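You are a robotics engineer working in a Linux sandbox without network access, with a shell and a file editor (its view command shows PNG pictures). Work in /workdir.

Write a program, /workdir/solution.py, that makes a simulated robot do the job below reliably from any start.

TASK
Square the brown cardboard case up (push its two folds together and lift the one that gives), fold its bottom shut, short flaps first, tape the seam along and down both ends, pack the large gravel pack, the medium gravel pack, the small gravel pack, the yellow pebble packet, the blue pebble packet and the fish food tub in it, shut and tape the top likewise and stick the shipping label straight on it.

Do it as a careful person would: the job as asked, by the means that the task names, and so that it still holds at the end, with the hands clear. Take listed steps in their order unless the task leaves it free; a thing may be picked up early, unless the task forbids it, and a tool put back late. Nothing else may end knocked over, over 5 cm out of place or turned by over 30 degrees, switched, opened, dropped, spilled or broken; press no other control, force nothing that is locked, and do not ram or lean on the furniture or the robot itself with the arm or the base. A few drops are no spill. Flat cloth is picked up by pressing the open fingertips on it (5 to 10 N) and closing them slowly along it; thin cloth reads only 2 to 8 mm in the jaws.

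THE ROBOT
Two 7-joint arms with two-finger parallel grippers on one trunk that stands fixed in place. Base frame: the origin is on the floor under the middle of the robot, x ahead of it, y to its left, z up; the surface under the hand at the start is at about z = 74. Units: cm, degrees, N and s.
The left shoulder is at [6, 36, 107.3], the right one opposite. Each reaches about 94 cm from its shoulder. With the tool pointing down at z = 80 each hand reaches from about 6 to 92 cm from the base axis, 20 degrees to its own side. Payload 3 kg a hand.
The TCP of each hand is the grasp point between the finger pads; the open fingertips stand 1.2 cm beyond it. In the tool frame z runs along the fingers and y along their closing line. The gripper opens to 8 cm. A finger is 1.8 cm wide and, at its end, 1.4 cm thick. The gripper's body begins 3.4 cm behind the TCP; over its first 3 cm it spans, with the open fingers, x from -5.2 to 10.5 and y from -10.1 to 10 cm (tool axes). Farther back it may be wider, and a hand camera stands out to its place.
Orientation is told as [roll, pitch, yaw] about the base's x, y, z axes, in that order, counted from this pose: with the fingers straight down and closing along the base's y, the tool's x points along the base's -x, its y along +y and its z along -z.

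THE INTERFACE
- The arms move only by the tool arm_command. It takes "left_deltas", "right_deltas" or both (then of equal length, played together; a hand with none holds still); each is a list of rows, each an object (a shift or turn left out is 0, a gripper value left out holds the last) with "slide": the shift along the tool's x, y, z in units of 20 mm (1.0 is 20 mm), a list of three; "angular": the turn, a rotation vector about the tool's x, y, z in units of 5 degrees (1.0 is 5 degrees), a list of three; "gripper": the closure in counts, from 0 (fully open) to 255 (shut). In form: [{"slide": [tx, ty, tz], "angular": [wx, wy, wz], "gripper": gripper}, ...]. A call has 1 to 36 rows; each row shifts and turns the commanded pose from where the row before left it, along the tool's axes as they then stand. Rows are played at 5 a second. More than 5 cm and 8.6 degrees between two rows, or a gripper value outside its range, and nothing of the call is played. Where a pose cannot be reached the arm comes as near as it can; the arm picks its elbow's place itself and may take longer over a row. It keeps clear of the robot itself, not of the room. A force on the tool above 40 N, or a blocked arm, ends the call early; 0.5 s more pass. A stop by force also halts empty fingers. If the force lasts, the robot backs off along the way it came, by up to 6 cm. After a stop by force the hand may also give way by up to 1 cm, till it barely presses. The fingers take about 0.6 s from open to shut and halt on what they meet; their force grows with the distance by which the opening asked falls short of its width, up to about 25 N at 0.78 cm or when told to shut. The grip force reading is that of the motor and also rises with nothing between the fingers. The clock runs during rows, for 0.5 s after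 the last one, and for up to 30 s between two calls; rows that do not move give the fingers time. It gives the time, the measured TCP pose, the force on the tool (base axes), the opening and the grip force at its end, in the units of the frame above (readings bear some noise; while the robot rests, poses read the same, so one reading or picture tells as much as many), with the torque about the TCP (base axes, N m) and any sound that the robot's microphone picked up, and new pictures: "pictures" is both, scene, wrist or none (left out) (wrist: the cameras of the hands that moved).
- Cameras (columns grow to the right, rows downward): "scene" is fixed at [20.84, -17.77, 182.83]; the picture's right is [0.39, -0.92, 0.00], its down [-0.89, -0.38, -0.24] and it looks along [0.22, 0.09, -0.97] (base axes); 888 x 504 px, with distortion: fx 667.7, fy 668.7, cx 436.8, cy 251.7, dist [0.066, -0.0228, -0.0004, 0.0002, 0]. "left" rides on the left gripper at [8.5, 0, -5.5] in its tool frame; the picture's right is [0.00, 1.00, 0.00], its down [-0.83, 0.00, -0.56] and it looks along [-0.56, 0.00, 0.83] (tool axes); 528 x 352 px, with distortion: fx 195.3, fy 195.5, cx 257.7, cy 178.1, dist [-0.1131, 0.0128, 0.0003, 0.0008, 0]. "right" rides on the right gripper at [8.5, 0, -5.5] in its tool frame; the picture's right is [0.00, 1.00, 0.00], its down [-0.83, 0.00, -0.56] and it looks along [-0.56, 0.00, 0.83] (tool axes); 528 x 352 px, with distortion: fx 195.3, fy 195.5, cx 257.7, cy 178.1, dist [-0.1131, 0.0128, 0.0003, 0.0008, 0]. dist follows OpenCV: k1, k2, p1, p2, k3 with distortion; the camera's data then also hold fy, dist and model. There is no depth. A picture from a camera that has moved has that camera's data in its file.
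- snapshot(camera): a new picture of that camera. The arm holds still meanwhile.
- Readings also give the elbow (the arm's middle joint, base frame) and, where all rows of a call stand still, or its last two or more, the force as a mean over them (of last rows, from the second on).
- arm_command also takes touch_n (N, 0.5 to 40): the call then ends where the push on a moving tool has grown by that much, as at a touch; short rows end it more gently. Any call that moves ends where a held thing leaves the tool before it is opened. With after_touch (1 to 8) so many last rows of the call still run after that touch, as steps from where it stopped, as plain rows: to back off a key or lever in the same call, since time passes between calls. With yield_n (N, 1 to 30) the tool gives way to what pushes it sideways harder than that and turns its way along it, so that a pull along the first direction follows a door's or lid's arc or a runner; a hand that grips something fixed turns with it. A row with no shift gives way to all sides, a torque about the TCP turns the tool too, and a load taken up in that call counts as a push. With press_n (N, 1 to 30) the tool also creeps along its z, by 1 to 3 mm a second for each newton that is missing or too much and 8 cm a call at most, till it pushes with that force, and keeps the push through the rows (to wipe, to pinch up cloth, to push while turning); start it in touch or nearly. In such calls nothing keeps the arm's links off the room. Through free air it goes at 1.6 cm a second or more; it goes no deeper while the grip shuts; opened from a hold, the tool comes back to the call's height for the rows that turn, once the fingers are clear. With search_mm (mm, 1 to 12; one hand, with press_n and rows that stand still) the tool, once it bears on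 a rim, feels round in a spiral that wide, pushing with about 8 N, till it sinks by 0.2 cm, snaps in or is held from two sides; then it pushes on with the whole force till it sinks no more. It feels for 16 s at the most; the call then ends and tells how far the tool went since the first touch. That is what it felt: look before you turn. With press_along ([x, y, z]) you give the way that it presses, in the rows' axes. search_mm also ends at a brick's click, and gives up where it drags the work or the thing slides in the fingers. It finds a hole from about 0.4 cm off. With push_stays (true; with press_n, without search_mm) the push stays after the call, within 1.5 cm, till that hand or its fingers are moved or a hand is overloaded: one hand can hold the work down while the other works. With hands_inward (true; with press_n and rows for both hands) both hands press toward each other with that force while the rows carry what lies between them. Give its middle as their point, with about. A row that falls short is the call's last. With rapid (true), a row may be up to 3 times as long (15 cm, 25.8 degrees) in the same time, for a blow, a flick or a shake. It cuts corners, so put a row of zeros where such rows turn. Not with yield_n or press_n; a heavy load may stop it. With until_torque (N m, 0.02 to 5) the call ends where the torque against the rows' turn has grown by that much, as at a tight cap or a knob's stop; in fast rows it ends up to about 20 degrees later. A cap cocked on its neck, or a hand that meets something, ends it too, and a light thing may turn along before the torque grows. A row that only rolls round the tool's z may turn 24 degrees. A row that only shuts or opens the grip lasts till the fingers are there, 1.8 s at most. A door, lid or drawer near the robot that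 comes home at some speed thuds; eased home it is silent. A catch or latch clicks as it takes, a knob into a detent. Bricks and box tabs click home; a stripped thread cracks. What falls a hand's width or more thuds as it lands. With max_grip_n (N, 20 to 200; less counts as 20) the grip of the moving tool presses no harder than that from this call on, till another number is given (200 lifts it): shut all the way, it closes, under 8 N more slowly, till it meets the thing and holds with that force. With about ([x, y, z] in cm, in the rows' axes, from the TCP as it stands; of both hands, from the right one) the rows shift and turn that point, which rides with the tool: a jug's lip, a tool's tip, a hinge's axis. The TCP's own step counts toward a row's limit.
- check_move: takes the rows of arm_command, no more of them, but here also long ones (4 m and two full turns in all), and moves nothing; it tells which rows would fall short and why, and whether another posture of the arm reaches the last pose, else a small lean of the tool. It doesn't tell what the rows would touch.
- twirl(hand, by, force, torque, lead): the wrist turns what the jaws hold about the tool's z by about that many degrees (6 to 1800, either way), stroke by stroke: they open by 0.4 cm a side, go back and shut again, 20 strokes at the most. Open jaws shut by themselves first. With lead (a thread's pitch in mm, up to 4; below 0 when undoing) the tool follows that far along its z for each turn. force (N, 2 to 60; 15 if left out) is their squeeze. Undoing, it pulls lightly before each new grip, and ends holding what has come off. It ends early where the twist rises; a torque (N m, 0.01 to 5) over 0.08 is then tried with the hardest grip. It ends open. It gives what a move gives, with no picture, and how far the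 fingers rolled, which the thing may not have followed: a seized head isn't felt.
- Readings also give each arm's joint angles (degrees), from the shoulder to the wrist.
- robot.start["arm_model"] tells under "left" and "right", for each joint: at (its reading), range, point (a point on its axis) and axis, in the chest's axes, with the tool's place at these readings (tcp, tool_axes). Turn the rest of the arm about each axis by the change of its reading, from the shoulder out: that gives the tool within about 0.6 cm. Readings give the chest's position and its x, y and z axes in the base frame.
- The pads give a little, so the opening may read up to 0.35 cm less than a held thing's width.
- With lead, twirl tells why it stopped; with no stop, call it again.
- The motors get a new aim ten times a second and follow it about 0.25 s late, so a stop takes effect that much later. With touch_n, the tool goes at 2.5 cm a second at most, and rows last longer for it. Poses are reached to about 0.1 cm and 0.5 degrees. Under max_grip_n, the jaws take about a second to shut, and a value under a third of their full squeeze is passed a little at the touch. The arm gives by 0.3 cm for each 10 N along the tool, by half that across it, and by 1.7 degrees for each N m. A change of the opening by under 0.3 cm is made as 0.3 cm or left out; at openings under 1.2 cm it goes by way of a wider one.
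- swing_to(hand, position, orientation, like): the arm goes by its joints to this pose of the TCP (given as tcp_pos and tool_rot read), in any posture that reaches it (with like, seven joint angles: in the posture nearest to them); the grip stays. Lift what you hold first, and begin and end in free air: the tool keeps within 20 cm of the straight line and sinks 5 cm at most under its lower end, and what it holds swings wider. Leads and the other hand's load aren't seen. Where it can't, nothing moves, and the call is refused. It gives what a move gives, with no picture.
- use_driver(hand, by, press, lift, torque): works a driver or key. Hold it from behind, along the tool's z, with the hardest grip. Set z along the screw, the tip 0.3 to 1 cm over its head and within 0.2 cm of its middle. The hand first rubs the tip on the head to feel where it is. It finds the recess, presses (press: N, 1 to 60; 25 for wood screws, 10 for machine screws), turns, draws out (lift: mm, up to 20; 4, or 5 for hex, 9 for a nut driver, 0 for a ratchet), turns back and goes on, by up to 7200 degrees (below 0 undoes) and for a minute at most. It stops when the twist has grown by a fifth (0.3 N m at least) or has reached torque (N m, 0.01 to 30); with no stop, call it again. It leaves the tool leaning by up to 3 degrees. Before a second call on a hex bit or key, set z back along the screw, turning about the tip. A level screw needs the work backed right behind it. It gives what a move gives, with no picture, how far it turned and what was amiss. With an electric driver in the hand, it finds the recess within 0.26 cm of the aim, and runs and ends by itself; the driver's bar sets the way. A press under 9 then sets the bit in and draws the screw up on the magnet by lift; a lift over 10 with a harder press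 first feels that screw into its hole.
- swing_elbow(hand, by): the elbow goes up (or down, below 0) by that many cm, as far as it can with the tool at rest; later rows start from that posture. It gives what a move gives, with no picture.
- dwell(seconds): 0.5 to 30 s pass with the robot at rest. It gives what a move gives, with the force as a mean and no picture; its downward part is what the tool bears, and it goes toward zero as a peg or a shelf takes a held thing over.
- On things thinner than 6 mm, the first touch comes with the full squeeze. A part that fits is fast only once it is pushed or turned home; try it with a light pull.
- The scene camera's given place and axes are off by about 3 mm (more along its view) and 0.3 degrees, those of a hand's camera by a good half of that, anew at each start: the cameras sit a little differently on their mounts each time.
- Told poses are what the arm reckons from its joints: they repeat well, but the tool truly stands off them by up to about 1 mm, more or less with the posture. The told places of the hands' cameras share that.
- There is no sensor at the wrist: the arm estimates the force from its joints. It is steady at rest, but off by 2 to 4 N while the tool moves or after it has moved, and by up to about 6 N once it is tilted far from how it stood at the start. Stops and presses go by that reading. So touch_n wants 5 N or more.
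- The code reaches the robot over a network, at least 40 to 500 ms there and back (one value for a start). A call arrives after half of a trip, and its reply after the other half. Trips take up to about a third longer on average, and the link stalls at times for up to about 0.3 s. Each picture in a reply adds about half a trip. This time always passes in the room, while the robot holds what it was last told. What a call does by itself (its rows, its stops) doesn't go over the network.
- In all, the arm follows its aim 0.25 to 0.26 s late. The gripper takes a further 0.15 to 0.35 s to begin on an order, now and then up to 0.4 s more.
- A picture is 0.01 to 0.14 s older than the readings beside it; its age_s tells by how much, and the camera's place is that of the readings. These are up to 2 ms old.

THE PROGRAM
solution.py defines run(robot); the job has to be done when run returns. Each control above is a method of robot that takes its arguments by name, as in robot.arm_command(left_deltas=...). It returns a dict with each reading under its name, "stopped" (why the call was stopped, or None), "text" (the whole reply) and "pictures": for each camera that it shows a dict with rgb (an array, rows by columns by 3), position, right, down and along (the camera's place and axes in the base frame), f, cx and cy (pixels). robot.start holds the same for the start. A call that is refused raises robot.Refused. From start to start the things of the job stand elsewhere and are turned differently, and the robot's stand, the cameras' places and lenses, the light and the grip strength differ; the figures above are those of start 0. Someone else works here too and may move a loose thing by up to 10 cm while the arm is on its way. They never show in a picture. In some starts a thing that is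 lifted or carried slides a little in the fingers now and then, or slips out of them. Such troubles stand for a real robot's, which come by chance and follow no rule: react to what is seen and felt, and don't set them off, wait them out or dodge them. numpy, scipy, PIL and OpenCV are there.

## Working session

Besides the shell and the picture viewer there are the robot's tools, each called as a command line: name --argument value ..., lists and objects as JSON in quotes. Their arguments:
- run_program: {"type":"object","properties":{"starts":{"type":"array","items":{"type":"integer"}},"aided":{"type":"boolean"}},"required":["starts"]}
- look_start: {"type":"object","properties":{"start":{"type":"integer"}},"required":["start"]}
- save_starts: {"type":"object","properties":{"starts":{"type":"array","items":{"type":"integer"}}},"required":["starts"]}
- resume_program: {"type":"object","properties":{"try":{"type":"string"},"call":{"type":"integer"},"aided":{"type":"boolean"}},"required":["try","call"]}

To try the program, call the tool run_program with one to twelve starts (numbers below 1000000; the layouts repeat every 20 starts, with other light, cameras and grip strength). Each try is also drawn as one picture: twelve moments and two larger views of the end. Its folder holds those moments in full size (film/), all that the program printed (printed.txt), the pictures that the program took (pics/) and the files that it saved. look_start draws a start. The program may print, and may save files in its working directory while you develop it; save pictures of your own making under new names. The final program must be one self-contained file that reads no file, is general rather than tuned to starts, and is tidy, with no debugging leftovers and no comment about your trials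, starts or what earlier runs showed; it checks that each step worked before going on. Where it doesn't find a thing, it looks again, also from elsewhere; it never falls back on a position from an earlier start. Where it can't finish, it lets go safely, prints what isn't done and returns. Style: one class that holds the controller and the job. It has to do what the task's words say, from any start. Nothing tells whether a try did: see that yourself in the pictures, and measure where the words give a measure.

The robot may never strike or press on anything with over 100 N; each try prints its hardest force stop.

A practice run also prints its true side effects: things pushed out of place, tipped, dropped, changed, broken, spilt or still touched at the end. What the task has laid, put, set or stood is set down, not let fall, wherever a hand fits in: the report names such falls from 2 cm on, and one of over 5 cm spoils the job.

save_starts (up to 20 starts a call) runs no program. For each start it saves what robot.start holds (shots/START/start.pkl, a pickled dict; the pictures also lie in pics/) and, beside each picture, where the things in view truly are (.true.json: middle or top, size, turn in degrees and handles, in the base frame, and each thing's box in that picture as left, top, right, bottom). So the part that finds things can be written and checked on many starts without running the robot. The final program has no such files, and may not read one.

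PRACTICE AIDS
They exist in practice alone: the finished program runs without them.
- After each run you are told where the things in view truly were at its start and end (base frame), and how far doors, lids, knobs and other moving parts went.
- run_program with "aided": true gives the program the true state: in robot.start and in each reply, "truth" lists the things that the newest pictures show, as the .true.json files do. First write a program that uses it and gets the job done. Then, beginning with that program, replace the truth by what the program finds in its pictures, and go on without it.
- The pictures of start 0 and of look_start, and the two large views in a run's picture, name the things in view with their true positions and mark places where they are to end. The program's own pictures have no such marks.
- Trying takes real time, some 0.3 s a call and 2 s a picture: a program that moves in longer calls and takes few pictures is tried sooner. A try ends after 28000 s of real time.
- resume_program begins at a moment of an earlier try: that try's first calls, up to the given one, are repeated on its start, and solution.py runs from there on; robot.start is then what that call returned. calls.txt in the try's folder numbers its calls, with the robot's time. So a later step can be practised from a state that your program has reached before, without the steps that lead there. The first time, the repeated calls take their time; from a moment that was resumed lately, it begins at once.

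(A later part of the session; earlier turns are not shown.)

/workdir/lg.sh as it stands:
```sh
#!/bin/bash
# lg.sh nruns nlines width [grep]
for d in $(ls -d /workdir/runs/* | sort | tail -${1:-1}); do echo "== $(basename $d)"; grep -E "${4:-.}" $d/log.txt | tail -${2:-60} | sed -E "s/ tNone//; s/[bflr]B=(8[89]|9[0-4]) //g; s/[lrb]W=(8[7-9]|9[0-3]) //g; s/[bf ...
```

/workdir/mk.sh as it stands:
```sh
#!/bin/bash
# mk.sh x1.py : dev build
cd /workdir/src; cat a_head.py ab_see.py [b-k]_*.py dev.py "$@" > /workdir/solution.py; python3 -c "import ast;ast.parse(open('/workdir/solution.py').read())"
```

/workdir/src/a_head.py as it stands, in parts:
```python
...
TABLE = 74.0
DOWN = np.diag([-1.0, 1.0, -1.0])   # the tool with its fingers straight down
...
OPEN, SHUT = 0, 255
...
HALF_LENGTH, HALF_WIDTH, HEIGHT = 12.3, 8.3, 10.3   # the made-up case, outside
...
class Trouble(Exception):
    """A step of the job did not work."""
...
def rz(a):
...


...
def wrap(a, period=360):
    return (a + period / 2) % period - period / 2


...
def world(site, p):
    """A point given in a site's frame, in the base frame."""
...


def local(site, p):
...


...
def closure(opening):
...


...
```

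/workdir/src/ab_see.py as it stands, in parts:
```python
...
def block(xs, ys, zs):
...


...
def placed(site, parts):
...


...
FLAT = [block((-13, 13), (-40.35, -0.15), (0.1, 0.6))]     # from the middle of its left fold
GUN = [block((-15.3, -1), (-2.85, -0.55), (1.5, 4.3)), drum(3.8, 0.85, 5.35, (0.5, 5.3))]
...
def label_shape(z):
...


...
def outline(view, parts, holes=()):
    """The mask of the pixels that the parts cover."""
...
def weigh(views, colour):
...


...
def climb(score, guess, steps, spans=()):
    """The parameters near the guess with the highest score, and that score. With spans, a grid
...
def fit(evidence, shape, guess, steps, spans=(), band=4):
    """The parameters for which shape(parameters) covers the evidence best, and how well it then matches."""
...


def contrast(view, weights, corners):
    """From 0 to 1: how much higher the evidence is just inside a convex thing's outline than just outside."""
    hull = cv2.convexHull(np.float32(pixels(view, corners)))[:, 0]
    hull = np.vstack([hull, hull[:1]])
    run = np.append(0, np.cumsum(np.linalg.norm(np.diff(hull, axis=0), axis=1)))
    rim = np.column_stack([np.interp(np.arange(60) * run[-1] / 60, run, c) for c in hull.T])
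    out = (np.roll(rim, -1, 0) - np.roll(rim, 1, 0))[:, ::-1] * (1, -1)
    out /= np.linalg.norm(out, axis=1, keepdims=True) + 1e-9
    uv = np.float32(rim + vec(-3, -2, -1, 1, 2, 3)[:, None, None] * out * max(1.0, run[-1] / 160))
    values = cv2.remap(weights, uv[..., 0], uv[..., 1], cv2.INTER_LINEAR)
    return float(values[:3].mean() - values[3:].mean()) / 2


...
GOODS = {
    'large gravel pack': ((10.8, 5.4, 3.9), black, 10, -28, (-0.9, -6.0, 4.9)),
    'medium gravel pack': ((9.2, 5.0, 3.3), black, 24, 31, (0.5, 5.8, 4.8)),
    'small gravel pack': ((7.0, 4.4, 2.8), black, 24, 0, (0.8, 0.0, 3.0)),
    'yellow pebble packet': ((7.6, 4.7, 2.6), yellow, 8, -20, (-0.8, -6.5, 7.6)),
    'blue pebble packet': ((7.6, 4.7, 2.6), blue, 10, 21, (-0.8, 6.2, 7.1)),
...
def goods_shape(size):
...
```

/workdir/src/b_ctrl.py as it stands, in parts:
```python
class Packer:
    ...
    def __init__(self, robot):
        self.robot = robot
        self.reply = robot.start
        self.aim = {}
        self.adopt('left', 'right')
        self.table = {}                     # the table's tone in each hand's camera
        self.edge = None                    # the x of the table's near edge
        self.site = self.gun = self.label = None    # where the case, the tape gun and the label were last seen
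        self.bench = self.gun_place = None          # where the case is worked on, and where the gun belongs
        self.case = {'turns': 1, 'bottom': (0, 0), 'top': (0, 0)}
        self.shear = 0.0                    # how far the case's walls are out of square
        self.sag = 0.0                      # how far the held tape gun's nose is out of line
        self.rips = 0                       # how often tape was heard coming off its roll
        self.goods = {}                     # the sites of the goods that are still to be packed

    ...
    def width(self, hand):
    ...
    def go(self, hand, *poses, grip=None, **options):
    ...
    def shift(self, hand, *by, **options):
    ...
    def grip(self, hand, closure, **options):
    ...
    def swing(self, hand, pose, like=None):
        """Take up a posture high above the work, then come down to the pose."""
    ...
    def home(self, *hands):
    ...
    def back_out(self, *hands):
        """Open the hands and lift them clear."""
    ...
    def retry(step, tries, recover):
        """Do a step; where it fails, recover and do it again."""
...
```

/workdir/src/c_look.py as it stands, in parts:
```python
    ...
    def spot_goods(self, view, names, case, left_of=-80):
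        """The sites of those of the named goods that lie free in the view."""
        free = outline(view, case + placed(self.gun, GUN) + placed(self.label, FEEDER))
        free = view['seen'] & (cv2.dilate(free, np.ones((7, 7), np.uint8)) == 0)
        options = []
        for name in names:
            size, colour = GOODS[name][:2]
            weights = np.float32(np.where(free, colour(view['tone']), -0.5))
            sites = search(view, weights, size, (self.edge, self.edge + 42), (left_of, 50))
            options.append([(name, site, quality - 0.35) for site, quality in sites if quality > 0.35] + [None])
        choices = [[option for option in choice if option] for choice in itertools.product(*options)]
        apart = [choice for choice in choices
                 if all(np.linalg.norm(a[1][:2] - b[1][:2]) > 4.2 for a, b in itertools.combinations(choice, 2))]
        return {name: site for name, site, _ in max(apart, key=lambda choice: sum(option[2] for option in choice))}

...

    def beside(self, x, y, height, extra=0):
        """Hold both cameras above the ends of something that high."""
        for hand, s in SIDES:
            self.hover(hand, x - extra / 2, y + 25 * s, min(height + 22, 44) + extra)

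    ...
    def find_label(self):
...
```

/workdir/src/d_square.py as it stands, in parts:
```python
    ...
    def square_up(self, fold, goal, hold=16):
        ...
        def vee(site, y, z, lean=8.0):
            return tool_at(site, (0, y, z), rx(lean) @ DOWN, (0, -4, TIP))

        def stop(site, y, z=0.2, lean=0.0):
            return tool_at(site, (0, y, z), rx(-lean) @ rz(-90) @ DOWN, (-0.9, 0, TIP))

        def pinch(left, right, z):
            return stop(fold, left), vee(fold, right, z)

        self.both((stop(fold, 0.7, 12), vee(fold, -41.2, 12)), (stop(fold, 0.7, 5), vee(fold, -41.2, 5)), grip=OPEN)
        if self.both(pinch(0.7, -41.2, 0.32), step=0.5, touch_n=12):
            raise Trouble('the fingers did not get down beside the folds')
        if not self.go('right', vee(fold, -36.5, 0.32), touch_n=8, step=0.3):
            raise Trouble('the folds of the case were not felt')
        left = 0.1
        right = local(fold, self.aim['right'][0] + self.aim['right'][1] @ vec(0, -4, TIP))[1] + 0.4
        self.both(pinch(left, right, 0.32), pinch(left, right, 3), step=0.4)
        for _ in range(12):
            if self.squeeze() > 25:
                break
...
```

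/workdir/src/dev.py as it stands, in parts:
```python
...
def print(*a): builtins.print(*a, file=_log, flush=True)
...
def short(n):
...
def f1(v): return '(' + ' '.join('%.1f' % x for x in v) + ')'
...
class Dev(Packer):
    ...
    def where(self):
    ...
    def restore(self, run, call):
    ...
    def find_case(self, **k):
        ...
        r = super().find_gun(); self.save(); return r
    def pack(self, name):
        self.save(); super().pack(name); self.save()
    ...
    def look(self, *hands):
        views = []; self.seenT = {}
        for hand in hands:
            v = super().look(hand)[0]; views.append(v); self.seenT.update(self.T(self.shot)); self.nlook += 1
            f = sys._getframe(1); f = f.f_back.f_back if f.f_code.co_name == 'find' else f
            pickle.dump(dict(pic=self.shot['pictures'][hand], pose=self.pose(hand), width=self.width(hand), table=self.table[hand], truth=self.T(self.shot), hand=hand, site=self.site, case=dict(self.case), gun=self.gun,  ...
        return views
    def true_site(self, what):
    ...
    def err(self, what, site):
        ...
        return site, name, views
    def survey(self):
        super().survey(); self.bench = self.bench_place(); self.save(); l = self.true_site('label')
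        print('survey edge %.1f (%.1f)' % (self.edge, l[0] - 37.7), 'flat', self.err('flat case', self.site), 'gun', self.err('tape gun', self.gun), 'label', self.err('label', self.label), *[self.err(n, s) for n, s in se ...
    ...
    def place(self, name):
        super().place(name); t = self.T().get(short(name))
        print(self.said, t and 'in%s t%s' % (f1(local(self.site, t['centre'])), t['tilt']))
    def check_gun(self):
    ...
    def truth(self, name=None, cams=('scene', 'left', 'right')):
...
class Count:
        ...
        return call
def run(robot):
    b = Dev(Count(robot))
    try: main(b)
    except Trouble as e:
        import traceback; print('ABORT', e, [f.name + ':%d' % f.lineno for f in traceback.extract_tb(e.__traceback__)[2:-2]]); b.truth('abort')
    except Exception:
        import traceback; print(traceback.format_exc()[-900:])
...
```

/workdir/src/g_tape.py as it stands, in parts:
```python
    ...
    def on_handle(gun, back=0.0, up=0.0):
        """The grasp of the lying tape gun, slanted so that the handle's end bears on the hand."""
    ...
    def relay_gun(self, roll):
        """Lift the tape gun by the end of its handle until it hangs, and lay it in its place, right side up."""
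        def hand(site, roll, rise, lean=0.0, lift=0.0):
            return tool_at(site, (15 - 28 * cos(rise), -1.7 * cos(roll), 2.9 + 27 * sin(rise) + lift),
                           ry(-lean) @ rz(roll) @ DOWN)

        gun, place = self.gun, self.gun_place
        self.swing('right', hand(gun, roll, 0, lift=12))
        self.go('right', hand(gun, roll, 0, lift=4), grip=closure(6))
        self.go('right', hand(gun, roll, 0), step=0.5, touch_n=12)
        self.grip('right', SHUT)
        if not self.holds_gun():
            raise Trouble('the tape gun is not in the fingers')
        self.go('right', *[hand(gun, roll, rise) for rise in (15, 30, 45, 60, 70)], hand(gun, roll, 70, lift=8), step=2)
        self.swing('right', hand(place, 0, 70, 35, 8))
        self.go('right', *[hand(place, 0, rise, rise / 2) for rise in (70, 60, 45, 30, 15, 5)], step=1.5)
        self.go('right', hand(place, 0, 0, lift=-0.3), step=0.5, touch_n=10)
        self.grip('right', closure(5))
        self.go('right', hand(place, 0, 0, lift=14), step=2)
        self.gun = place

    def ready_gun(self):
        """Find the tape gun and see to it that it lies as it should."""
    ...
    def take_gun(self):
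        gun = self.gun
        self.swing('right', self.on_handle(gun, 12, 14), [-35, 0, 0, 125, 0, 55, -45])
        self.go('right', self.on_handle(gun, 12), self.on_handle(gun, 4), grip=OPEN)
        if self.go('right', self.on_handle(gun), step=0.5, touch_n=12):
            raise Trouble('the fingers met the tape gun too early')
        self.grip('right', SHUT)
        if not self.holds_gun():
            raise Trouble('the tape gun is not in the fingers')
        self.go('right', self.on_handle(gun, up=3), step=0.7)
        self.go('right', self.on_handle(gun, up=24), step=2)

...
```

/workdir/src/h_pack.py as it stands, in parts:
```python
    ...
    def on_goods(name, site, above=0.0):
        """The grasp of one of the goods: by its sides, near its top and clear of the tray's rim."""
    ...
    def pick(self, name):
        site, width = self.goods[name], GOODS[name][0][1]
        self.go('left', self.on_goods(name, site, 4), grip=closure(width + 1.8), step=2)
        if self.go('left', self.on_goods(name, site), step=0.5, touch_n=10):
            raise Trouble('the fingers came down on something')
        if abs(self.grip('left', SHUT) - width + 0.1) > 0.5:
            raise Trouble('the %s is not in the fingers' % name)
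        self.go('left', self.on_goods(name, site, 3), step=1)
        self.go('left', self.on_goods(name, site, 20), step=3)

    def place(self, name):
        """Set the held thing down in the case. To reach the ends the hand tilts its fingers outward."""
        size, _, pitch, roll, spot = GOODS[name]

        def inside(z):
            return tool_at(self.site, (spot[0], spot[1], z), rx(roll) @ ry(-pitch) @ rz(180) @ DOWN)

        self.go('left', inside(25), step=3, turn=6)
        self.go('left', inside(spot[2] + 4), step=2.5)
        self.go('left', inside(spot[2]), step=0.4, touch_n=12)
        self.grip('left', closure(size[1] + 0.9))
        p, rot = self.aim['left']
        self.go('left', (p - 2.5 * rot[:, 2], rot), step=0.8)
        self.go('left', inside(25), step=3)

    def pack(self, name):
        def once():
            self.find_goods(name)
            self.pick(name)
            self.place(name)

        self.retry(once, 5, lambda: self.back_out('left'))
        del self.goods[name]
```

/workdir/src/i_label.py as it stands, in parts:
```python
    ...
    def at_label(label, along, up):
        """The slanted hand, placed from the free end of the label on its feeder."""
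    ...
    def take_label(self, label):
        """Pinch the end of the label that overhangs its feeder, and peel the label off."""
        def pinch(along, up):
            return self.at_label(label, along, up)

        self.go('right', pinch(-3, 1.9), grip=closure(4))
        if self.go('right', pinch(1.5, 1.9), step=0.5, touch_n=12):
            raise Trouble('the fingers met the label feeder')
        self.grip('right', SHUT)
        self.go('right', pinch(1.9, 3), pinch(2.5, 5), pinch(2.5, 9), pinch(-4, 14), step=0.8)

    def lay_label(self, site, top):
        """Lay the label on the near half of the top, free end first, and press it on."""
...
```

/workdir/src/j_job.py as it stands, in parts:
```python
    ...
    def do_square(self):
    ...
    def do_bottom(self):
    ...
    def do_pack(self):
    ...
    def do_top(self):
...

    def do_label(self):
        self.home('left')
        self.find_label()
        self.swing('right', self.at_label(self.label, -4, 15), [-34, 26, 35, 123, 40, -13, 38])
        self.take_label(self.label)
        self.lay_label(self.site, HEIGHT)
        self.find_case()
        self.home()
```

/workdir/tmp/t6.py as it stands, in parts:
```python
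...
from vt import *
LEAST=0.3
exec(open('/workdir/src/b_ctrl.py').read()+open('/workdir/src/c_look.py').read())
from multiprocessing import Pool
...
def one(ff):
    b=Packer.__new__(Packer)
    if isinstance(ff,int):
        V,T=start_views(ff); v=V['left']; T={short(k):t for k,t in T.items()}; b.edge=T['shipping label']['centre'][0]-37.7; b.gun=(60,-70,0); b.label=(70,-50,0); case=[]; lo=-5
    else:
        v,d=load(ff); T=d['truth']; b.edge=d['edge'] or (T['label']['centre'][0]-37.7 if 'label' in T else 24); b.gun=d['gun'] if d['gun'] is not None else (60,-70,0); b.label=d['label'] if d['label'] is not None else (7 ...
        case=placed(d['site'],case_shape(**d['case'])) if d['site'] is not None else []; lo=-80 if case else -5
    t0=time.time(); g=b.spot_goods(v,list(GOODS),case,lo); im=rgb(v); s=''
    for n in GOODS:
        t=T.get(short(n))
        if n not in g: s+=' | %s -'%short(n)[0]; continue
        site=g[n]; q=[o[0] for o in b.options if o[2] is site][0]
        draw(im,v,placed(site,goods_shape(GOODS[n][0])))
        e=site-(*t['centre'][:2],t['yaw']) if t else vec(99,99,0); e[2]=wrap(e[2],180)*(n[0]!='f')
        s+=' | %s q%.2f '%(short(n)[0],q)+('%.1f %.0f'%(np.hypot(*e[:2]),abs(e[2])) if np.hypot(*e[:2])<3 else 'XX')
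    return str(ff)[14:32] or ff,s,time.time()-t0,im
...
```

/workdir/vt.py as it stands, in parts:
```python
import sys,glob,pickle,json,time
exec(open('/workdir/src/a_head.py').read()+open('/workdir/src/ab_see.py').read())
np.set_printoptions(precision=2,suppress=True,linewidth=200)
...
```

```bash
cd /workdir; python3 - <<'E'
p='/workdir/src/g_tape.py'; s=open(p).read()
s=s.replace('''        self.go('right', *[hand(gun, roll, rise) for rise in (15, 30, 45, 60, 70)], hand(gun, roll, 70, lift=8), step=2)
        self.swing('right', hand(place, 0, 70, 35, 8))
        self.go('right', *[hand(place, 0, rise, rise / 2) for rise in (70, 60, 45, 30, 15, 5)], step=1.5)
''','''        self.go('right', *[hand(gun, roll, rise) for rise in (15, 30, 45, 60)], hand(gun, roll, 60, lift=7), step=2)
        over = hand(place, 0, 60, lift=9)[0]
        yaws = np.linspace(wrap(gun[2] + roll + 25) - 25, place[2], 4)
        self.go('right', *[(over, rz(yaw) @ DOWN) for yaw in yaws], hand(place, 0, 70, 45, 6), step=2, turn=6)
        self.go('right', *[hand(place, 0, rise, 0.65 * rise) for rise in (70, 60, 45, 30, 15, 5)], step=1.5)
''')
open(p,'w').write(s)
E
cat > src/x15.py <<'E'
def main(b):
    b.restore('084_start2', 27); b.robot.n = 0; b.show = ('gun',); b.verbose = True
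    b.relay_gun(180); b.verbose = False; b.truth('a', ('right',)); b.ready_gun();  b.truth('c', ('right',))
E
./mk.sh x15.py; sed -n '110,114p' runs/084_start2/calls.txt | cut -c1-100
```

```text
110 220.9 s swing_to
111 223.2 s arm_command
112 223.5 s snapshot
113 225.3 s arm_command
114 229.3 s swing_to
```

resume_program --try "084_start2" --call 112 --aided true

```text
start 2: the program ran to its end; ended at 272 s after 19 calls; force stops 0; side effects: none; picture: runs/085_start2/film.png
truly, at the start (base frame, cm): brown cardboard case middle [45.2, -9.9, 74.1], turned -75.0 degrees; large gravel pack middle [57.7, 32.0, 76.3], turned 89.0 degrees; brown cardboard case inside top [40.9, -11.1, 82.3], turned -75.0 degrees; medium gravel pack middle [49.4, 31.9, 76.0], turned 92.0 degrees; small gravel pack middle [41.1, 31.7, 75.8], turned 95.0 degrees; yellow pebble packet middle [58.0, 21.3, 75.7], turned 93.0 degrees; blue pebble packet middle [49.7, 21.2, 75.7], turned 88.0 degrees; fish food tub middle [41.4, 21.0, 76.3], turned 91.0 degrees; shipping label middle [71.5, -45.0, 81.5], turned -90.0 degrees; order tray middle [49.5, 27.4, 74.6], turned 91.0 degrees; brown cardboard case back top flap middle [58.1, -23.0, 75.0], turned to 0.0 degrees (shut 90.0, open 0.0); brown cardboard case left top flap middle [52.5, -3.8, 74.8], turned to 0.0 degrees (shut 90.0, open 0.0); brown cardboard case right top flap middle [58.8, -27.0, 74.4], turned to -0.0 degrees (shut 90.0, open 0.0); brown cardboard case front top flap middle [53.9, -7.6, 74.1], turned to 0.0 degrees (shut 90.0, open 0.0); brown cardboard case left wall middle [44.1, -6.1, 74.8], turned to 2.0 degrees (shut 90.0, open 0.0); brown cardboard case back wall middle [49.4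, -25.4, 75.0], turned to 178.0 degrees (shut 90.0, open 0.0)
truly, at the end (base frame, cm): large gravel pack middle [57.7, 32.0, 76.3], turned 89.0 degrees; brown cardboard case inside top [40.9, -11.1, 82.3], turned -75.0 degrees; medium gravel pack middle [49.4, 31.9, 76.0], turned 92.0 degrees; small gravel pack middle [41.1, 31.7, 75.8], turned 95.0 degrees; yellow pebble packet middle [58.0, 21.3, 75.7], turned 93.0 degrees; blue pebble packet middle [49.7, 21.2, 75.7], turned 88.0 degrees; fish food tub middle [41.4, 21.0, 76.3], turned 91.0 degrees; shipping label middle [71.5, -45.0, 81.5], turned -90.0 degrees; blue tape gun middle [59.6, -58.9, 76.9], turned -1.0 degrees; label feeder middle [75.0, -45.0, 77.7], turned -90.0 degrees; brown cardboard case right wall middle [50.4, -29.3, 74.4], turned to 2.0 degrees (shut 90.0, open 0.0); brown cardboard case right bottom flap middle [42.0, -31.5, 74.4], turned to -0.0 degrees (shut 90.0, open 0.0); brown cardboard case right top flap middle [58.8, -27.0, 74.4], turned to -0.0 degrees (shut 90.0, open 0.0); brown cardboard case back wall middle [49.4, -25.4, 75.0], turned to 178.0 degrees (shut 90.0, open 0.0); brown cardboard case back bottom flap middle [40.6, -27.7, 75.0], turned to 0.0 degrees (shut 90.0, open 0.0); brown cardboard case back top flap middle [58.1, -23.0, 75.0], turned to 0.0 degrees (shut 90.0, open 0.0)
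truly, parts that move: brown cardboard case back top flap turns from 90 (shut) to 0 (open) degrees: 0 at the start, 0 to 0 on the way, 0 at the end; brown cardboard case left top flap turns from 90 (shut) to 0 (open) degrees: 0 at the start, 0 to 0 on the way, 0 at the end; brown cardboard case right top flap turns from 90 (shut) to 0 (open) degrees: -0 at the start, -0 to -0 on the way, -0 at the end; brown cardboard case front top flap turns from 90 (shut) to 0 (open) degrees: 0 at the start, 0 to 0 on the way, 0 at the end; brown cardboard case left wall turns from 90 (shut) to 0 (open) degrees: 2 at the start, 2 to 2 on the way, 2 at the end; brown cardboard case back wall turns from 90 (shut) to 0 (open) degrees: 178 at the start, 178 to 178 on the way, 178 at the end; brown cardboard case right wall turns from 90 (shut) to 0 (open) degrees: 2 at the start, 2 to 2 on the way, 2 at the end; brown cardboard case right bottom flap turns from 90 (shut) to 0 (open) degrees: -0 at the start, -0 to -0 on the way, -0 at the end
```

```bash
cd /workdir; ./lg.sh 1 60 190
```

```text
== 085_start2
relay_gun:904 R(60.2 -59.4 115.9) F(-2 0 0)  gun(65.1 -59.3 76.7) y-43 t176 
relay_gun:904 R(56.4 -49.5 88.8) F(-2 0 1) rW=2 gun(65.1 -59.3 76.7) y-43 t176 
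relay_gun:905 R(56.4 -49.6 80.9) F(-2 0 0) w5.99 rW=2 gun(65.1 -59.3 76.7) y-43 t176 
relay_gun:906 R(56.5 -49.6 76.8) F(0 2 1) w5.99 rW=2 gun(65.1 -59.3 76.7) y-43 t176 
relay_gun:907 R(56.5 -49.6 76.9) F(0 2 2) w2.18 rW=2 gun(-11.9 1.7 -4.8)t176 gun(65.0 -59.4 76.7) y-41 t176 
relay_gun:910 R(67.0 -58.8 107.3) F(-2 0 -4) w2.18  gun(-0.2 1.8 -13.5)t116 gun(69.6 -63.4 94.7) y-41 t116 
relay_gun:913 R(64.2 -60.4 108.3) F(-1 -1 -3) w2.18  gun(-0.1 1.6 -13.6)t72 gun(69.5 -58.9 95.8) y-1 t72 
relay_gun:914 R(45.8 -60.3 79.3) F(-3 1 0) w2.18 rW=2 gun(13.5 1.7 3.3)t6 gun(59.7 -58.8 78.4) y-1 t6 
relay_gun:915 R(45.7 -60.3 76.7) F(1 1 0) w2.18 rW=2 gun(12.9 1.7 5.3)t1 gun(59.7 -58.8 77.1) y-1 t1 
relay_gun:916 R(45.7 -60.3 76.6) F(0 1 0) w5.00 rW=2 gun(59.6 -58.9 76.9) y-1 t0 
relay_gun:917 R(45.7 -60.3 91.0) F(0 0 0) w5.00 rW=2 gun(59.6 -58.9 76.9) y-1 t0 
  truth a t=263 rW=2 gun(59.6 -58.9 76.9) y-1 t0
c18 tape gun(60.0 -58.6 -0.6) (0, 0, 2.9) err(0.4 0.3 0.4) q0.57 
  truth c t=271 rW=2 gun(59.6 -58.9 76.9) y-1 t0
```

```bash
cd /workdir; python3 - <<'E'
p='src/ab_see.py'; s=open(p).read()
s=s.replace('''    values = cv2.remap(weights, uv[..., 0], uv[..., 1], cv2.INTER_LINEAR)
    return float(values[:3].mean() - values[3:].mean()) / 2''','''    values = cv2.remap(weights, uv[..., 0], uv[..., 1], cv2.INTER_LINEAR, borderValue=np.nan)
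    return float(np.nansum(values[:3] - values[3:])) / values.size''')
open(p,'w').write(s)
p='src/c_look.py'; s=open(p).read()
s=s.replace("np.where(free, colour(view['tone']), -0.5)","np.where(free, colour(view['tone']), np.nan)")
s=s.replace('''    def beside(''','''    def confirm(self, what, hands, colour, shape, site):
        """Look once more just before taking hold of a thing, as someone may have moved it."""
        found, quality = fit(weigh(self.look(*hands), colour), shape, site, (1.5, 1.5, 4), band=9)
        self.same_place(what, site, found, quality > 0.35)

    @staticmethod
    def same_place(what, site, found, seen):
        if not seen or np.linalg.norm(found[:2] - site[:2]) > 1.4:
            raise Trouble('the %s is no longer where it was' % what)

    def beside(''')
open(p,'w').write(s)
p='src/d_square.py'; s=open(p).read()
s=s.replace('''(stop(fold, 0.7, 5), vee(fold, -41.2, 5)), grip=OPEN)
''','''(stop(fold, 0.7, 5), vee(fold, -41.2, 5)), grip=OPEN)
        self.confirm('flat case', ('left', 'right'), card, lambda p: placed(p, FLAT), fold)
''')
open(p,'w').write(s)
p='src/g_tape.py'; s=open(p).read()
s=s.replace('''self.on_handle(gun, 4), grip=OPEN)
''','''self.on_handle(gun, 4), grip=OPEN)
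        self.confirm('tape gun', ('right',), vivid, lambda p: placed(p, GUN), gun)
''')
open(p,'w').write(s)
p='src/h_pack.py'; s=open(p).read()
s=s.replace('''        site, width = self.goods[name], GOODS[name][0][1]
        self.go('left', self.on_goods(name, site, 4), grip=closure(width + 1.8), step=2)
''','''        site, (size, colour) = self.goods[name], GOODS[name][:2]
        self.go('left', self.on_goods(name, site, 4), grip=closure(size[1] + 1.8), step=2)
        view, = self.look('left')
        weights, shape = np.float32(np.where(view['seen'], colour(view['tone']), np.nan)), goods_shape(size)
        found, quality = climb(lambda p: contrast(view, weights, placed(p, shape)[0]), site, (0.5, 0.5, 6), (4, 4))
        self.same_place(name, site, found, quality > 0.12)
''').replace("abs(self.grip('left', SHUT) - width + 0.1) > 0.5","not size[2] - 0.6 < self.grip('left', SHUT) < size[1] + 0.4")
s=s.replace("self.goods[name], GOODS","self.goods[name], GOODS")
open(p,'w').write(s)

p='src/i_label.py'; s=open(p).read()
s=s.replace('''        self.go('right', pinch(-3, 1.9), grip=closure(4))
''','''        self.go('right', pinch(-3, 1.9), grip=closure(4))
        self.confirm('label', ('right',), dark, feeder_at, label)
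''')
s+='''
    def check_label(self):
        """The label must lie on the near half of the top, along the seam."""
        views = self.find_case()
        top = placed(self.site, [block((-8, 8), (-12, 12), (HEIGHT,))])
        evidence = [(view, weights * outline(view, top)) for view, weights in weigh(views, white)]
        guess = *world(self.site, (-4.15, 0, 0))[:2], self.site[2] + 90
        found, quality = fit(evidence, lambda p: placed(p, label_shape(HEIGHT)), guess, (1, 1, 4), (3, 5))
        skew = wrap(found[2] - guess[2], 180)
        print('Label: it lies %.0f degrees off the line of the seam.' % abs(skew))
        self.lab = found, quality
        if quality < 0.3 or abs(skew) > 8:
            raise Trouble('the label is not seen straight on the top')
'''
open(p,'w').write(s)
p='src/j_job.py'; s=open(p).read()
a=s.index('    def do_label(')
s=s[:a]+'''    def do_label(self):
        def take():
            self.find_label()
            self.swing('right', self.at_label(self.label, -4, 15), [-34, 26, 35, 123, 40, -13, 38])
            self.take_label(self.label)

        self.home('left')
        self.retry(take, 3, lambda: self.back_out('right'))
        self.lay_label(self.site, HEIGHT)
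        self.check_label()

    def stand_clear(self):
        """Put down what the hands hold and take them away."""
        for step in (self.let_go_right, self.let_go_left, lambda: self.home('left'), lambda: self.home('right')):
            with contextlib.suppress(Trouble):
                step()

    def work(self):
        steps = [('squaring the case', self.do_square), ('shutting and taping the bottom', self.do_bottom),
                 ('packing the goods', self.do_pack), ('shutting and taping the top', self.do_top),
                 ('sticking on the label', self.do_label)]
        try:
            while steps:
                steps[0][1]()
                steps.pop(0)
            print('The case is packed, taped and labelled.')
        except Trouble as trouble:
            print('Stopped, as %s. Not done: %s.' % (trouble, ', '.join(name for name, _ in steps)))
        self.stand_clear()
'''
open(p,'w').write(s)
p='src/h_pack.py'; s=open(p).read()
s=s.replace('''    def pack(self, name):''','''    def let_go_left(self):
        """Open the left hand. If it holds one of the goods, set that back first."""
        if self.held and 2 < self.width('left') < GOODS[self.held][0][1] + 0.4:
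            site = self.goods[self.held]
            self.shift('left', 0, 0, max(0.0, TABLE + 25 - self.aim['left'][0][2]), step=2)
            self.go('left', self.on_goods(self.held, site, 20), self.on_goods(self.held, site, 4), step=3)
            self.go('left', self.on_goods(self.held, site), step=0.4, touch_n=12)
        self.held = None
        self.back_out('left')

    def pack(self, name):''').replace("lambda: self.back_out('left'))","self.let_go_left)")
s=s.replace("        self.go('left', self.on_goods(name, site, 3), step=1)","        self.held = name\n        self.go('left', self.on_goods(name, site, 3), step=1)")
s=s.replace("        self.grip('left', closure(size[1] + 0.9))\n","        self.held = None\n        self.grip('left', closure(size[1] + 0.9))\n")
open(p,'w').write(s)
p='src/b_ctrl.py'; s=open(p).read()
s=s.replace("        self.goods = {}  ","        self.held = None                    # which of the goods is in the left hand\n        self.goods = {}  ")
open(p,'w').write(s)
p='src/dev.py'; s=open(p).read()
s=s.replace('''    def survey(self):''','''    def same_place(self, what, site, found, seen):
        q = sys._getframe(1).f_locals['quality']; d = np.linalg.norm(found[:2] - site[:2])
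        self.conf = getattr(self, 'conf', '') + ' %s %.1f/%.2f' % (short(what)[:4], d, q)
        if not seen or d > 1.0: print('c%d confirm' % self.robot.n, what, f1(found - site), 'q%.2f' % q, 'err', self.err(what, site))
        Packer.same_place(what, site, found, seen)
    def survey(self):''')
s=s.replace("f = f.f_back.f_back if f.f_code.co_name == 'find' else f","f = f.f_back.f_back if f.f_code.co_name == 'find' else f.f_back if f.f_code.co_name == 'confirm' else f")
s=s.replace("print(self.said, t and","print('c%d' % self.robot.n, self.said, t and")
s=s.replace('''def run(robot):
    b = Dev(Count(robot))
    try: main(b)
''','''def run(robot):
    b = Dev(Count(robot))
    try:
        try: main(b)
        finally: print('confirm', getattr(b, 'conf', ''))
''')
open(p,'w').write(s)
E
cat > src/xall.py <<'E'
def finish(b):
    T = b.truth('end'); t = T.get('label'); site = b.true_site('case') if 0 else b.site
    print('label', t and (f1(local(site, t['centre'])), round(t['yaw'] - site[2]), t['tilt']), 'seen', f1(local(site, (*b.lab[0][:2], 0))), 'q%.2f' % b.lab[1])
def main(b):
    b.do_square(); b.do_bottom(); b.do_pack(); b.truth('packed'); b.do_top(); b.do_label(); b.stand_clear(); finish(b)
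E
./mk.sh xall.py; sed -i 's/^LEAST=0.3//; s/q=\[o\[0\] for o in b.options if o\[2\] is site\]\[0\]/q=0/' tmp/t6.py;  python3 tmp/t6.py '077*/v01*' '077_start8/v3[137]*goods*' | cut -c1-150
```

```text
077_start1/v01_sur  | l q0.00 0.3 1 | m q0.00 0.3 0 | s q0.00 0.4 2 | y q0.00 0.2 3 | b q0.00 0.2 1 | t q0.00 0.2 0 0.9s
077_start15/v01_su  | l q0.00 0.1 0 | m q0.00 0.2 1 | s q0.00 0.3 1 | y q0.00 0.2 2 | b q0.00 0.2 2 | t q0.00 0.1 0 1.1s
077_start5/v01_sur  | l q0.00 0.2 1 | m q0.00 0.3 1 | s q0.00 0.3 1 | y q0.00 0.2 3 | b q0.00 0.2 1 | t q0.00 0.5 0 1.2s
077_start8/v01_sur  | l q0.00 0.2 1 | m q0.00 0.3 1 | s q0.00 0.4 1 | y q0.00 0.1 4 | b q0.00 0.1 1 | t q0.00 0.4 0 1.0s
077_start8/v31_fin  | l q0.00 0.2 1 | m q0.00 0.2 1 | s q0.00 0.1 0 | y q0.00 0.3 5 | b q0.00 0.2 0 | t q0.00 0.2 0 1.0s
077_start8/v33_fin  | l - | m q0.00 0.3 0 | s q0.00 0.3 2 | y q0.00 0.3 2 | b q0.00 0.2 0 | t q0.00 0.3 0 1.0s
077_start8/v37_fin  | l - | m q0.00 0.6 3 | s q0.00 0.5 0 | y q0.00 0.4 6 | b q0.00 0.6 5 | t q0.00 0.5 0 1.0s
```

run_program --starts '[8,15,9,13]' --aided true

```text
start 8: the program ran to its end; ended at 411 s after 195 calls; force stops 0; side effects: order box back bottom is still touched; order box front bottom is still touched; picture: runs/086_start8/film.png
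truly, at the start (base frame, cm): brown cardboard case middle [64.0, -10.0, 74.1], turned -90.0 degrees; large gravel pack middle [51.2, 24.1, 76.3], turned -96.0 degrees; brown cardboard case inside top [59.5, -10.0, 82.3], turned -90.0 degrees; medium gravel pack middle [59.5, 23.5, 76.0], turned -93.0 degrees; small gravel pack middle [67.8, 23.0, 75.8], turned -90.0 degrees; yellow pebble packet middle [51.9, 34.7, 75.7], turned -92.0 degrees; blue pebble packet middle [60.2, 34.2, 75.7], turned -97.0 degrees; fish food tub middle [68.5, 33.7, 76.3], turned -94.0 degrees; shipping label middle [81.5, -45.0, 81.5], turned -90.0 degrees; order tray middle [59.8, 28.0, 74.6], turned -94.0 degrees; brown cardboard case back bottom flap middle [55.0, -26.0, 75.0], turned to 0.0 degrees (shut 90.0, open 0.0); brown cardboard case back wall middle [64.0, -26.0, 75.0], turned to 178.0 degrees (shut 90.0, open 0.0); brown cardboard case back top flap middle [73.1, -26.0, 75.0], turned to 0.0 degrees (shut 90.0, open 0.0); brown cardboard case front bottom flap middle [55.0, -10.0, 74.1], turned to 0.0 degrees (shut 90.0, open 0.0); brown cardboard case left bottom flap middle [55.3, -6.0, 74.8], turned to 0.0 degrees (shut 90.0, open 0.0); teal t-shirt middle [91.1, 32.9, 77.4], its own corners (two of the hem, then the upper outer ends) [[92.3, 29.7, 75.2], [92.9, 32.3, 74.5], [99.7, 38.8, 74.5], [81.2, 30.2, 74.6]], the middle of its top edge [89.4, 37.3, 74.6], 21% lying open
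truly, at the end (base frame, cm): brown cardboard case middle [44.7, -20.8, 87.0], turned -91.0 degrees; large gravel pack middle [51.2, 24.1, 76.3], turned -96.0 degrees; brown cardboard case inside top [52.9, -21.0, 91.5], turned -91.0 degrees; medium gravel pack middle [59.5, 23.5, 76.0], turned -93.0 degrees; small gravel pack middle [67.8, 23.0, 75.8], turned -90.0 degrees; blue pebble packet middle [60.2, 34.2, 75.7], turned -97.0 degrees; fish food tub middle [68.5, 33.7, 76.3], turned -94.0 degrees; shipping label middle [81.5, -45.0, 81.5], turned -90.0 degrees; brown cardboard case left bottom flap middle [53.0, -13.1, 91.6], turned to 90.7 degrees (shut 90.0, open 0.0); blue tape gun middle [64.0, -57.0, 76.9], turned 10.0 degrees; brown cardboard case left wall middle [53.1, -9.0, 87.0], turned to 88.6 degrees (shut 90.0, open 0.0); brown cardboard case front bottom flap middle [48.8, -20.9, 92.0], turned to 90.3 degrees (shut 90.0, open 0.0); brown cardboard case back bottom flap middle [57.0, -21.5, 92.0], turned to 90.3 degrees (shut 90.0, open 0.0); brown cardboard case back wall middle [61.0, -21.5, 87.0], turned to 91.4 degrees (shut 90.0, open 0.0); brown cardboard case right bottom flap middle [52.8, -29.3, 91.6], turned to 91.8 degrees (shut 90.0, open 0.0); brown cardboard case left top flap middle [53.1, -9.1, 78.3], turned to 0.5 degrees (shut 90.0, open 0.0)
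truly, parts that move: brown cardboard case back bottom flap turns from 90 (shut) to 0 (open) degrees: 0 at the start, 0 to 90.3 on the way, 90.3 at the end; brown cardboard case back wall turns from 90 (shut) to 0 (open) degrees: 178 at the start, 46.6 to 178 on the way, 91.4 at the end; brown cardboard case back top flap turns from 90 (shut) to 0 (open) degrees: 0 at the start, 0 to 1.1 on the way, 0.6 at the end; brown cardboard case front bottom flap turns from 90 (shut) to 0 (open) degrees: 0 at the start, 0 to 90.3 on the way, 90.3 at the end; brown cardboard case left bottom flap turns from 90 (shut) to 0 (open) degrees: 0 at the start, 0 to 148.8 on the way, 90.7 at the end; brown cardboard case left wall turns from 90 (shut) to 0 (open) degrees: 2 at the start, 2 to 133.4 on the way, 88.6 at the end; brown cardboard case front top flap turns from 90 (shut) to 0 (open) degrees: 0 at the start, 0 to 0.2 on the way, 0.2 at the end; brown cardboard case left top flap turns from 90 (shut) to 0 (open) degrees: 0 at the start, 0 to 0.5 on the way, 0.5 at the end

start 15: the program ran to its end; ended at 628 s after 308 calls; force stops 5, the hardest at 57 N; side effects: wash tub is still touched; picture: runs/086_start15/film.png
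truly, at the start (base frame, cm): brown cardboard case middle [38.9, -24.4, 74.1], turned -92.0 degrees; large gravel pack middle [32.7, 2.0, 76.3], turned -92.0 degrees; brown cardboard case inside top [34.5, -24.3, 82.3], turned -92.0 degrees; medium gravel pack middle [41.0, 2.0, 76.0], turned -89.0 degrees; small gravel pack middle [49.3, 2.0, 75.8], turned -86.0 degrees; yellow pebble packet middle [32.7, 12.7, 75.7], turned -88.0 degrees; blue pebble packet middle [41.0, 12.7, 75.7], turned -93.0 degrees; fish food tub middle [49.3, 12.7, 76.3], turned -90.0 degrees; shipping label middle [61.5, -55.0, 81.5], turned -90.0 degrees; brown cardboard case back wall middle [38.4, -40.4, 75.0], turned to 178.0 degrees (shut 90.0, open 0.0); brown cardboard case left wall middle [39.1, -20.4, 74.8], turned to 2.0 degrees (shut 90.0, open 0.0); brown cardboard case front top flap middle [48.0, -24.7, 74.1], turned to 0.0 degrees (shut 90.0, open 0.0); brown cardboard case back top flap middle [47.4, -40.7, 75.0], turned to 0.0 degrees (shut 90.0, open 0.0); brown cardboard case left top flap middle [47.7, -20.7, 74.8], turned to 0.0 degrees (shut 90.0, open 0.0); teal t-shirt middle [71.1, 22.9, 77.4], its own corners (two of the hem, then the upper outer ends) [[72.3, 19.7, 75.2], [73.0, 22.3, 74.5], [79.8, 28.8, 74.5], [61.2, 20.2, 74.6]], the middle of its top edge [69.5, 27.3, 74.6], 21% lying open; brown cardboard case front bottom flap middle [29.9, -24.1, 74.1], turned to 0.0 degrees (shut 90.0, open 0.0)
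truly, at the end (base frame, cm): brown cardboard case middle [53.9, -30.9, 79.1], turned -89.0 degrees; large gravel pack middle [45.5, -39.8, 77.1], turned 179.0 degrees; brown cardboard case inside top [45.5, -31.0, 75.2], turned -89.0 degrees; medium gravel pack middle [46.7, -24.3, 76.7], turned -178.0 degrees; small gravel pack middle [47.3, -31.3, 76.1], turned -180.0 degrees; yellow pebble packet middle [32.7, 12.7, 75.7], turned -88.0 degrees; blue pebble packet middle [41.0, 12.7, 75.7], turned -93.0 degrees; fish food tub middle [49.3, 12.7, 76.3], turned -90.0 degrees; shipping label middle [61.5, -55.0, 81.5], turned -90.0 degrees; teal t-shirt middle [71.2, 22.7, 77.4], its own corners (two of the hem, then the upper outer ends) [[72.3, 19.6, 75.2], [73.0, 22.1, 74.5], [79.8, 28.6, 74.5], [61.2, 20.0, 74.6]], the middle of its top edge [69.5, 27.1, 74.6], 22% lying open; pink washing tub middle [71.0, 22.7, 77.5], turned 0.0 degrees; order tray middle [41.0, 6.5, 74.6], turned -90.0 degrees; brown cardboard case left top flap middle [46.0, -15.4, 86.2], turned to -61.3 degrees (shut 90.0, open 0.0); brown cardboard case right top flap middle [46.4, -46.9, 86.2], turned to -61.4 degrees (shut 90.0, open 0.0); brown cardboard case left wall middle [45.7, -19.0, 79.6], turned to 88.9 degrees (shut 90.0, open 0.0); cardboard case leaflet middle [80.4, -20.3, 87.3], turned -79.0 degrees
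truly, parts that move: brown cardboard case back wall turns from 90 (shut) to 0 (open) degrees: 178 at the start, 46.6 to 178 on the way, 91.1 at the end; brown cardboard case left wall turns from 90 (shut) to 0 (open) degrees: 2 at the start, 2 to 133.4 on the way, 88.9 at the end; brown cardboard case front top flap turns from 90 (shut) to 0 (open) degrees: 0 at the start, -116.8 to 0.9 on the way, -68.7 at the end; brown cardboard case back top flap turns from 90 (shut) to 0 (open) degrees: 0 at the start, -89.3 to 1.2 on the way, -51.3 at the end; brown cardboard case left top flap turns from 90 (shut) to 0 (open) degrees: 0 at the start, -104.9 to 0 on the way, -61.3 at the end; brown cardboard case front bottom flap turns from 90 (shut) to 0 (open) degrees: 0 at the start, 0 to 90.3 on the way, 90.2 at the end; brown cardboard case back bottom flap turns from 90 (shut) to 0 (open) degrees: 0 at the start, 0 to 90.4 on the way, 86.5 at the end; brown cardboard case left bottom flap turns from 90 (shut) to 0 (open) degrees: 0 at the start, 0 to 148.3 on the way, 89.9 at the end

start 9: the program ran to its end; ended at 468 s after 244 calls; force stops 0; side effects: tape gun is still touched; picture: runs/086_start9/film.png
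truly, at the start (base frame, cm): brown cardboard case middle [62.6, -9.2, 74.1], turned -89.0 degrees; large gravel pack middle [52.7, 12.0, 76.3], turned -92.0 degrees; brown cardboard case inside top [58.1, -9.3, 82.3], turned -89.0 degrees; medium gravel pack middle [61.0, 12.0, 76.0], turned -89.0 degrees; small gravel pack middle [69.3, 12.0, 75.8], turned -86.0 degrees; yellow pebble packet middle [52.7, 22.7, 75.7], turned -88.0 degrees; blue pebble packet middle [61.0, 22.7, 75.7], turned -93.0 degrees; fish food tub middle [69.3, 22.7, 76.3], turned -90.0 degrees; shipping label middle [81.5, -45.0, 81.5], turned -90.0 degrees; brown cardboard case back wall middle [62.8, -25.2, 75.0], turned to 178.0 degrees (shut 90.0, open 0.0); brown cardboard case back bottom flap middle [53.7, -25.3, 75.0], turned to 0.0 degrees (shut 90.0, open 0.0); order tray middle [61.0, 16.5, 74.6], turned -90.0 degrees; brown cardboard case back top flap middle [71.8, -25.1, 75.0], turned to 0.0 degrees (shut 90.0, open 0.0); brown cardboard case front bottom flap middle [53.6, -9.3, 74.1], turned to 0.0 degrees (shut 90.0, open 0.0); brown cardboard case left bottom flap middle [53.9, -5.3, 74.8], turned to 0.0 degrees (shut 90.0, open 0.0); brown cardboard case left wall middle [62.6, -5.2, 74.8], turned to 2.0 degrees (shut 90.0, open 0.0)
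truly, at the end (base frame, cm): brown cardboard case middle [47.0, -20.4, 87.0], turned -79.0 degrees; large gravel pack middle [52.7, 12.0, 76.3], turned -92.0 degrees; brown cardboard case inside top [55.0, -18.8, 91.5], turned -79.0 degrees; medium gravel pack middle [61.0, 12.0, 76.0], turned -89.0 degrees; small gravel pack middle [69.3, 12.0, 75.8], turned -86.0 degrees; yellow pebble packet middle [52.7, 22.7, 75.7], turned -88.0 degrees; blue pebble packet middle [61.0, 22.7, 75.7], turned -93.0 degrees; fish food tub middle [69.3, 22.7, 76.3], turned -90.0 degrees; shipping label middle [81.5, -45.0, 81.5], turned -90.0 degrees; blue tape gun middle [58.4, -38.8, 112.9], turned 82.0 degrees; brown cardboard case right bottom flap middle [56.8, -27.0, 91.4], turned to 93.5 degrees (shut 90.0, open 0.0); brown cardboard case right wall middle [57.5, -31.0, 87.0], turned to 87.6 degrees (shut 90.0, open 0.0); brown cardboard case back bottom flap middle [59.2, -18.6, 92.2], turned to 87.1 degrees (shut 90.0, open 0.0); brown cardboard case front bottom flap middle [51.0, -19.6, 92.0], turned to 90.3 degrees (shut 90.0, open 0.0); brown cardboard case back wall middle [63.2, -17.8, 87.0], turned to 92.4 degrees (shut 90.0, open 0.0); brown cardboard case right top flap middle [57.5, -31.0, 78.3], turned to -0.2 degrees (shut 90.0, open 0.0)
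truly, parts that move: brown cardboard case back wall turns from 90 (shut) to 0 (open) degrees: 178 at the start, 45.7 to 178 on the way, 92.4 at the end; brown cardboard case back bottom flap turns from 90 (shut) to 0 (open) degrees: 0 at the start, 0 to 90.4 on the way, 87.1 at the end; brown cardboard case back top flap turns from 90 (shut) to 0 (open) degrees: 0 at the start, 0 to 0 on the way, -0 at the end; brown cardboard case front bottom flap turns from 90 (shut) to 0 (open) degrees: 0 at the start, 0 to 90.4 on the way, 90.3 at the end; brown cardboard case left bottom flap turns from 90 (shut) to 0 (open) degrees: 0 at the start, 0 to 149.7 on the way, 91.3 at the end; brown cardboard case left wall turns from 90 (shut) to 0 (open) degrees: 2 at the start, 2 to 134.3 on the way, 87.6 at the end; brown cardboard case front top flap turns from 90 (shut) to 0 (open) degrees: 0 at the start, 0 to 9.9 on the way, 5.7 at the end; brown cardboard case left top flap turns from 90 (shut) to 0 (open) degrees: 0 at the start, 0 to 0.4 on the way, 0.4 at the end

start 13: the program ran to its end; ended at 365 s after 205 calls; force stops 0; side effects: order box back bottom is still touched; order box front bottom is still touched; picture: runs/086_start13/film.png
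truly, at the start (base frame, cm): brown cardboard case middle [54.9, -7.4, 74.1], turned -92.0 degrees; large gravel pack middle [40.7, 14.9, 76.3], turned -96.0 degrees; brown cardboard case inside top [50.5, -7.2, 82.3], turned -92.0 degrees; medium gravel pack middle [49.0, 14.4, 76.0], turned -93.0 degrees; small gravel pack middle [57.3, 13.9, 75.8], turned -90.0 degrees; yellow pebble packet middle [41.4, 25.6, 75.7], turned -92.0 degrees; blue pebble packet middle [49.7, 25.1, 75.7], turned -97.0 degrees; fish food tub middle [58.0, 24.5, 76.3], turned -94.0 degrees; shipping label middle [74.5, -44.9, 81.5], turned -89.0 degrees; brown cardboard case back wall middle [54.4, -23.4, 75.0], turned to 178.0 degrees (shut 90.0, open 0.0); brown cardboard case back bottom flap middle [45.3, -23.1, 75.0], turned to 0.0 degrees (shut 90.0, open 0.0); brown cardboard case back top flap middle [63.4, -23.7, 75.0], turned to 0.0 degrees (shut 90.0, open 0.0); brown cardboard case front bottom flap middle [45.9, -7.1, 74.1], turned to 0.0 degrees (shut 90.0, open 0.0); brown cardboard case left wall middle [55.1, -3.4, 74.8], turned to 2.0 degrees (shut 90.0, open 0.0); brown cardboard case front top flap middle [64.0, -7.7, 74.1], turned to 0.0 degrees (shut 90.0, open 0.0); order tray middle [49.3, 18.9, 74.6], turned -94.0 degrees
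truly, at the end (base frame, cm): brown cardboard case middle [45.0, -20.7, 87.0], turned -91.0 degrees; large gravel pack middle [40.7, 14.9, 76.3], turned -96.0 degrees; brown cardboard case inside top [53.1, -20.7, 91.5], turned -91.0 degrees; medium gravel pack middle [49.0, 14.4, 76.0], turned -93.0 degrees; yellow pebble packet middle [41.4, 25.6, 75.7], turned -92.0 degrees; blue pebble packet middle [49.7, 25.1, 75.7], turned -97.0 degrees; shipping label middle [74.5, -44.9, 81.5], turned -89.0 degrees; brown cardboard case left bottom flap middle [53.2, -12.8, 91.6], turned to 91.1 degrees (shut 90.0, open 0.0); brown cardboard case left wall middle [53.3, -8.7, 87.0], turned to 89.0 degrees (shut 90.0, open 0.0); blue tape gun middle [54.5, -57.7, 76.9], turned 6.0 degrees; brown cardboard case back bottom flap middle [57.2, -21.0, 92.0], turned to 90.3 degrees (shut 90.0, open 0.0); brown cardboard case front bottom flap middle [49.0, -20.7, 92.0], turned to 90.3 degrees (shut 90.0, open 0.0); brown cardboard case back wall middle [61.3, -21.1, 87.0], turned to 91.0 degrees (shut 90.0, open 0.0); brown cardboard case right bottom flap middle [53.1, -29.0, 91.6], turned to 91.2 degrees (shut 90.0, open 0.0); brown cardboard case left top flap middle [53.3, -8.7, 78.3], turned to 0.2 degrees (shut 90.0, open 0.0); brown cardboard case back top flap middle [61.2, -21.1, 78.0], turned to 1.5 degrees (shut 90.0, open 0.0)
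truly, parts that move: brown cardboard case back wall turns from 90 (shut) to 0 (open) degrees: 178 at the start, 46.6 to 178 on the way, 91 at the end; brown cardboard case back bottom flap turns from 90 (shut) to 0 (open) degrees: 0 at the start, 0 to 90.3 on the way, 90.3 at the end; brown cardboard case back top flap turns from 90 (shut) to 0 (open) degrees: 0 at the start, 0 to 1.5 on the way, 1.5 at the end; brown cardboard case front bottom flap turns from 90 (shut) to 0 (open) degrees: 0 at the start, 0 to 90.3 on the way, 90.3 at the end; brown cardboard case left wall turns from 90 (shut) to 0 (open) degrees: 2 at the start, 2 to 133.4 on the way, 89 at the end; brown cardboard case front top flap turns from 90 (shut) to 0 (open) degrees: 0 at the start, 0 to 0.1 on the way, 0.1 at the end; brown cardboard case left bottom flap turns from 90 (shut) to 0 (open) degrees: 0 at the start, 0 to 149.6 on the way, 91.1 at the end; brown cardboard case left top flap turns from 90 (shut) to 0 (open) degrees: 0 at the start, 0 to 0.2 on the way, 0.2 at the end
```

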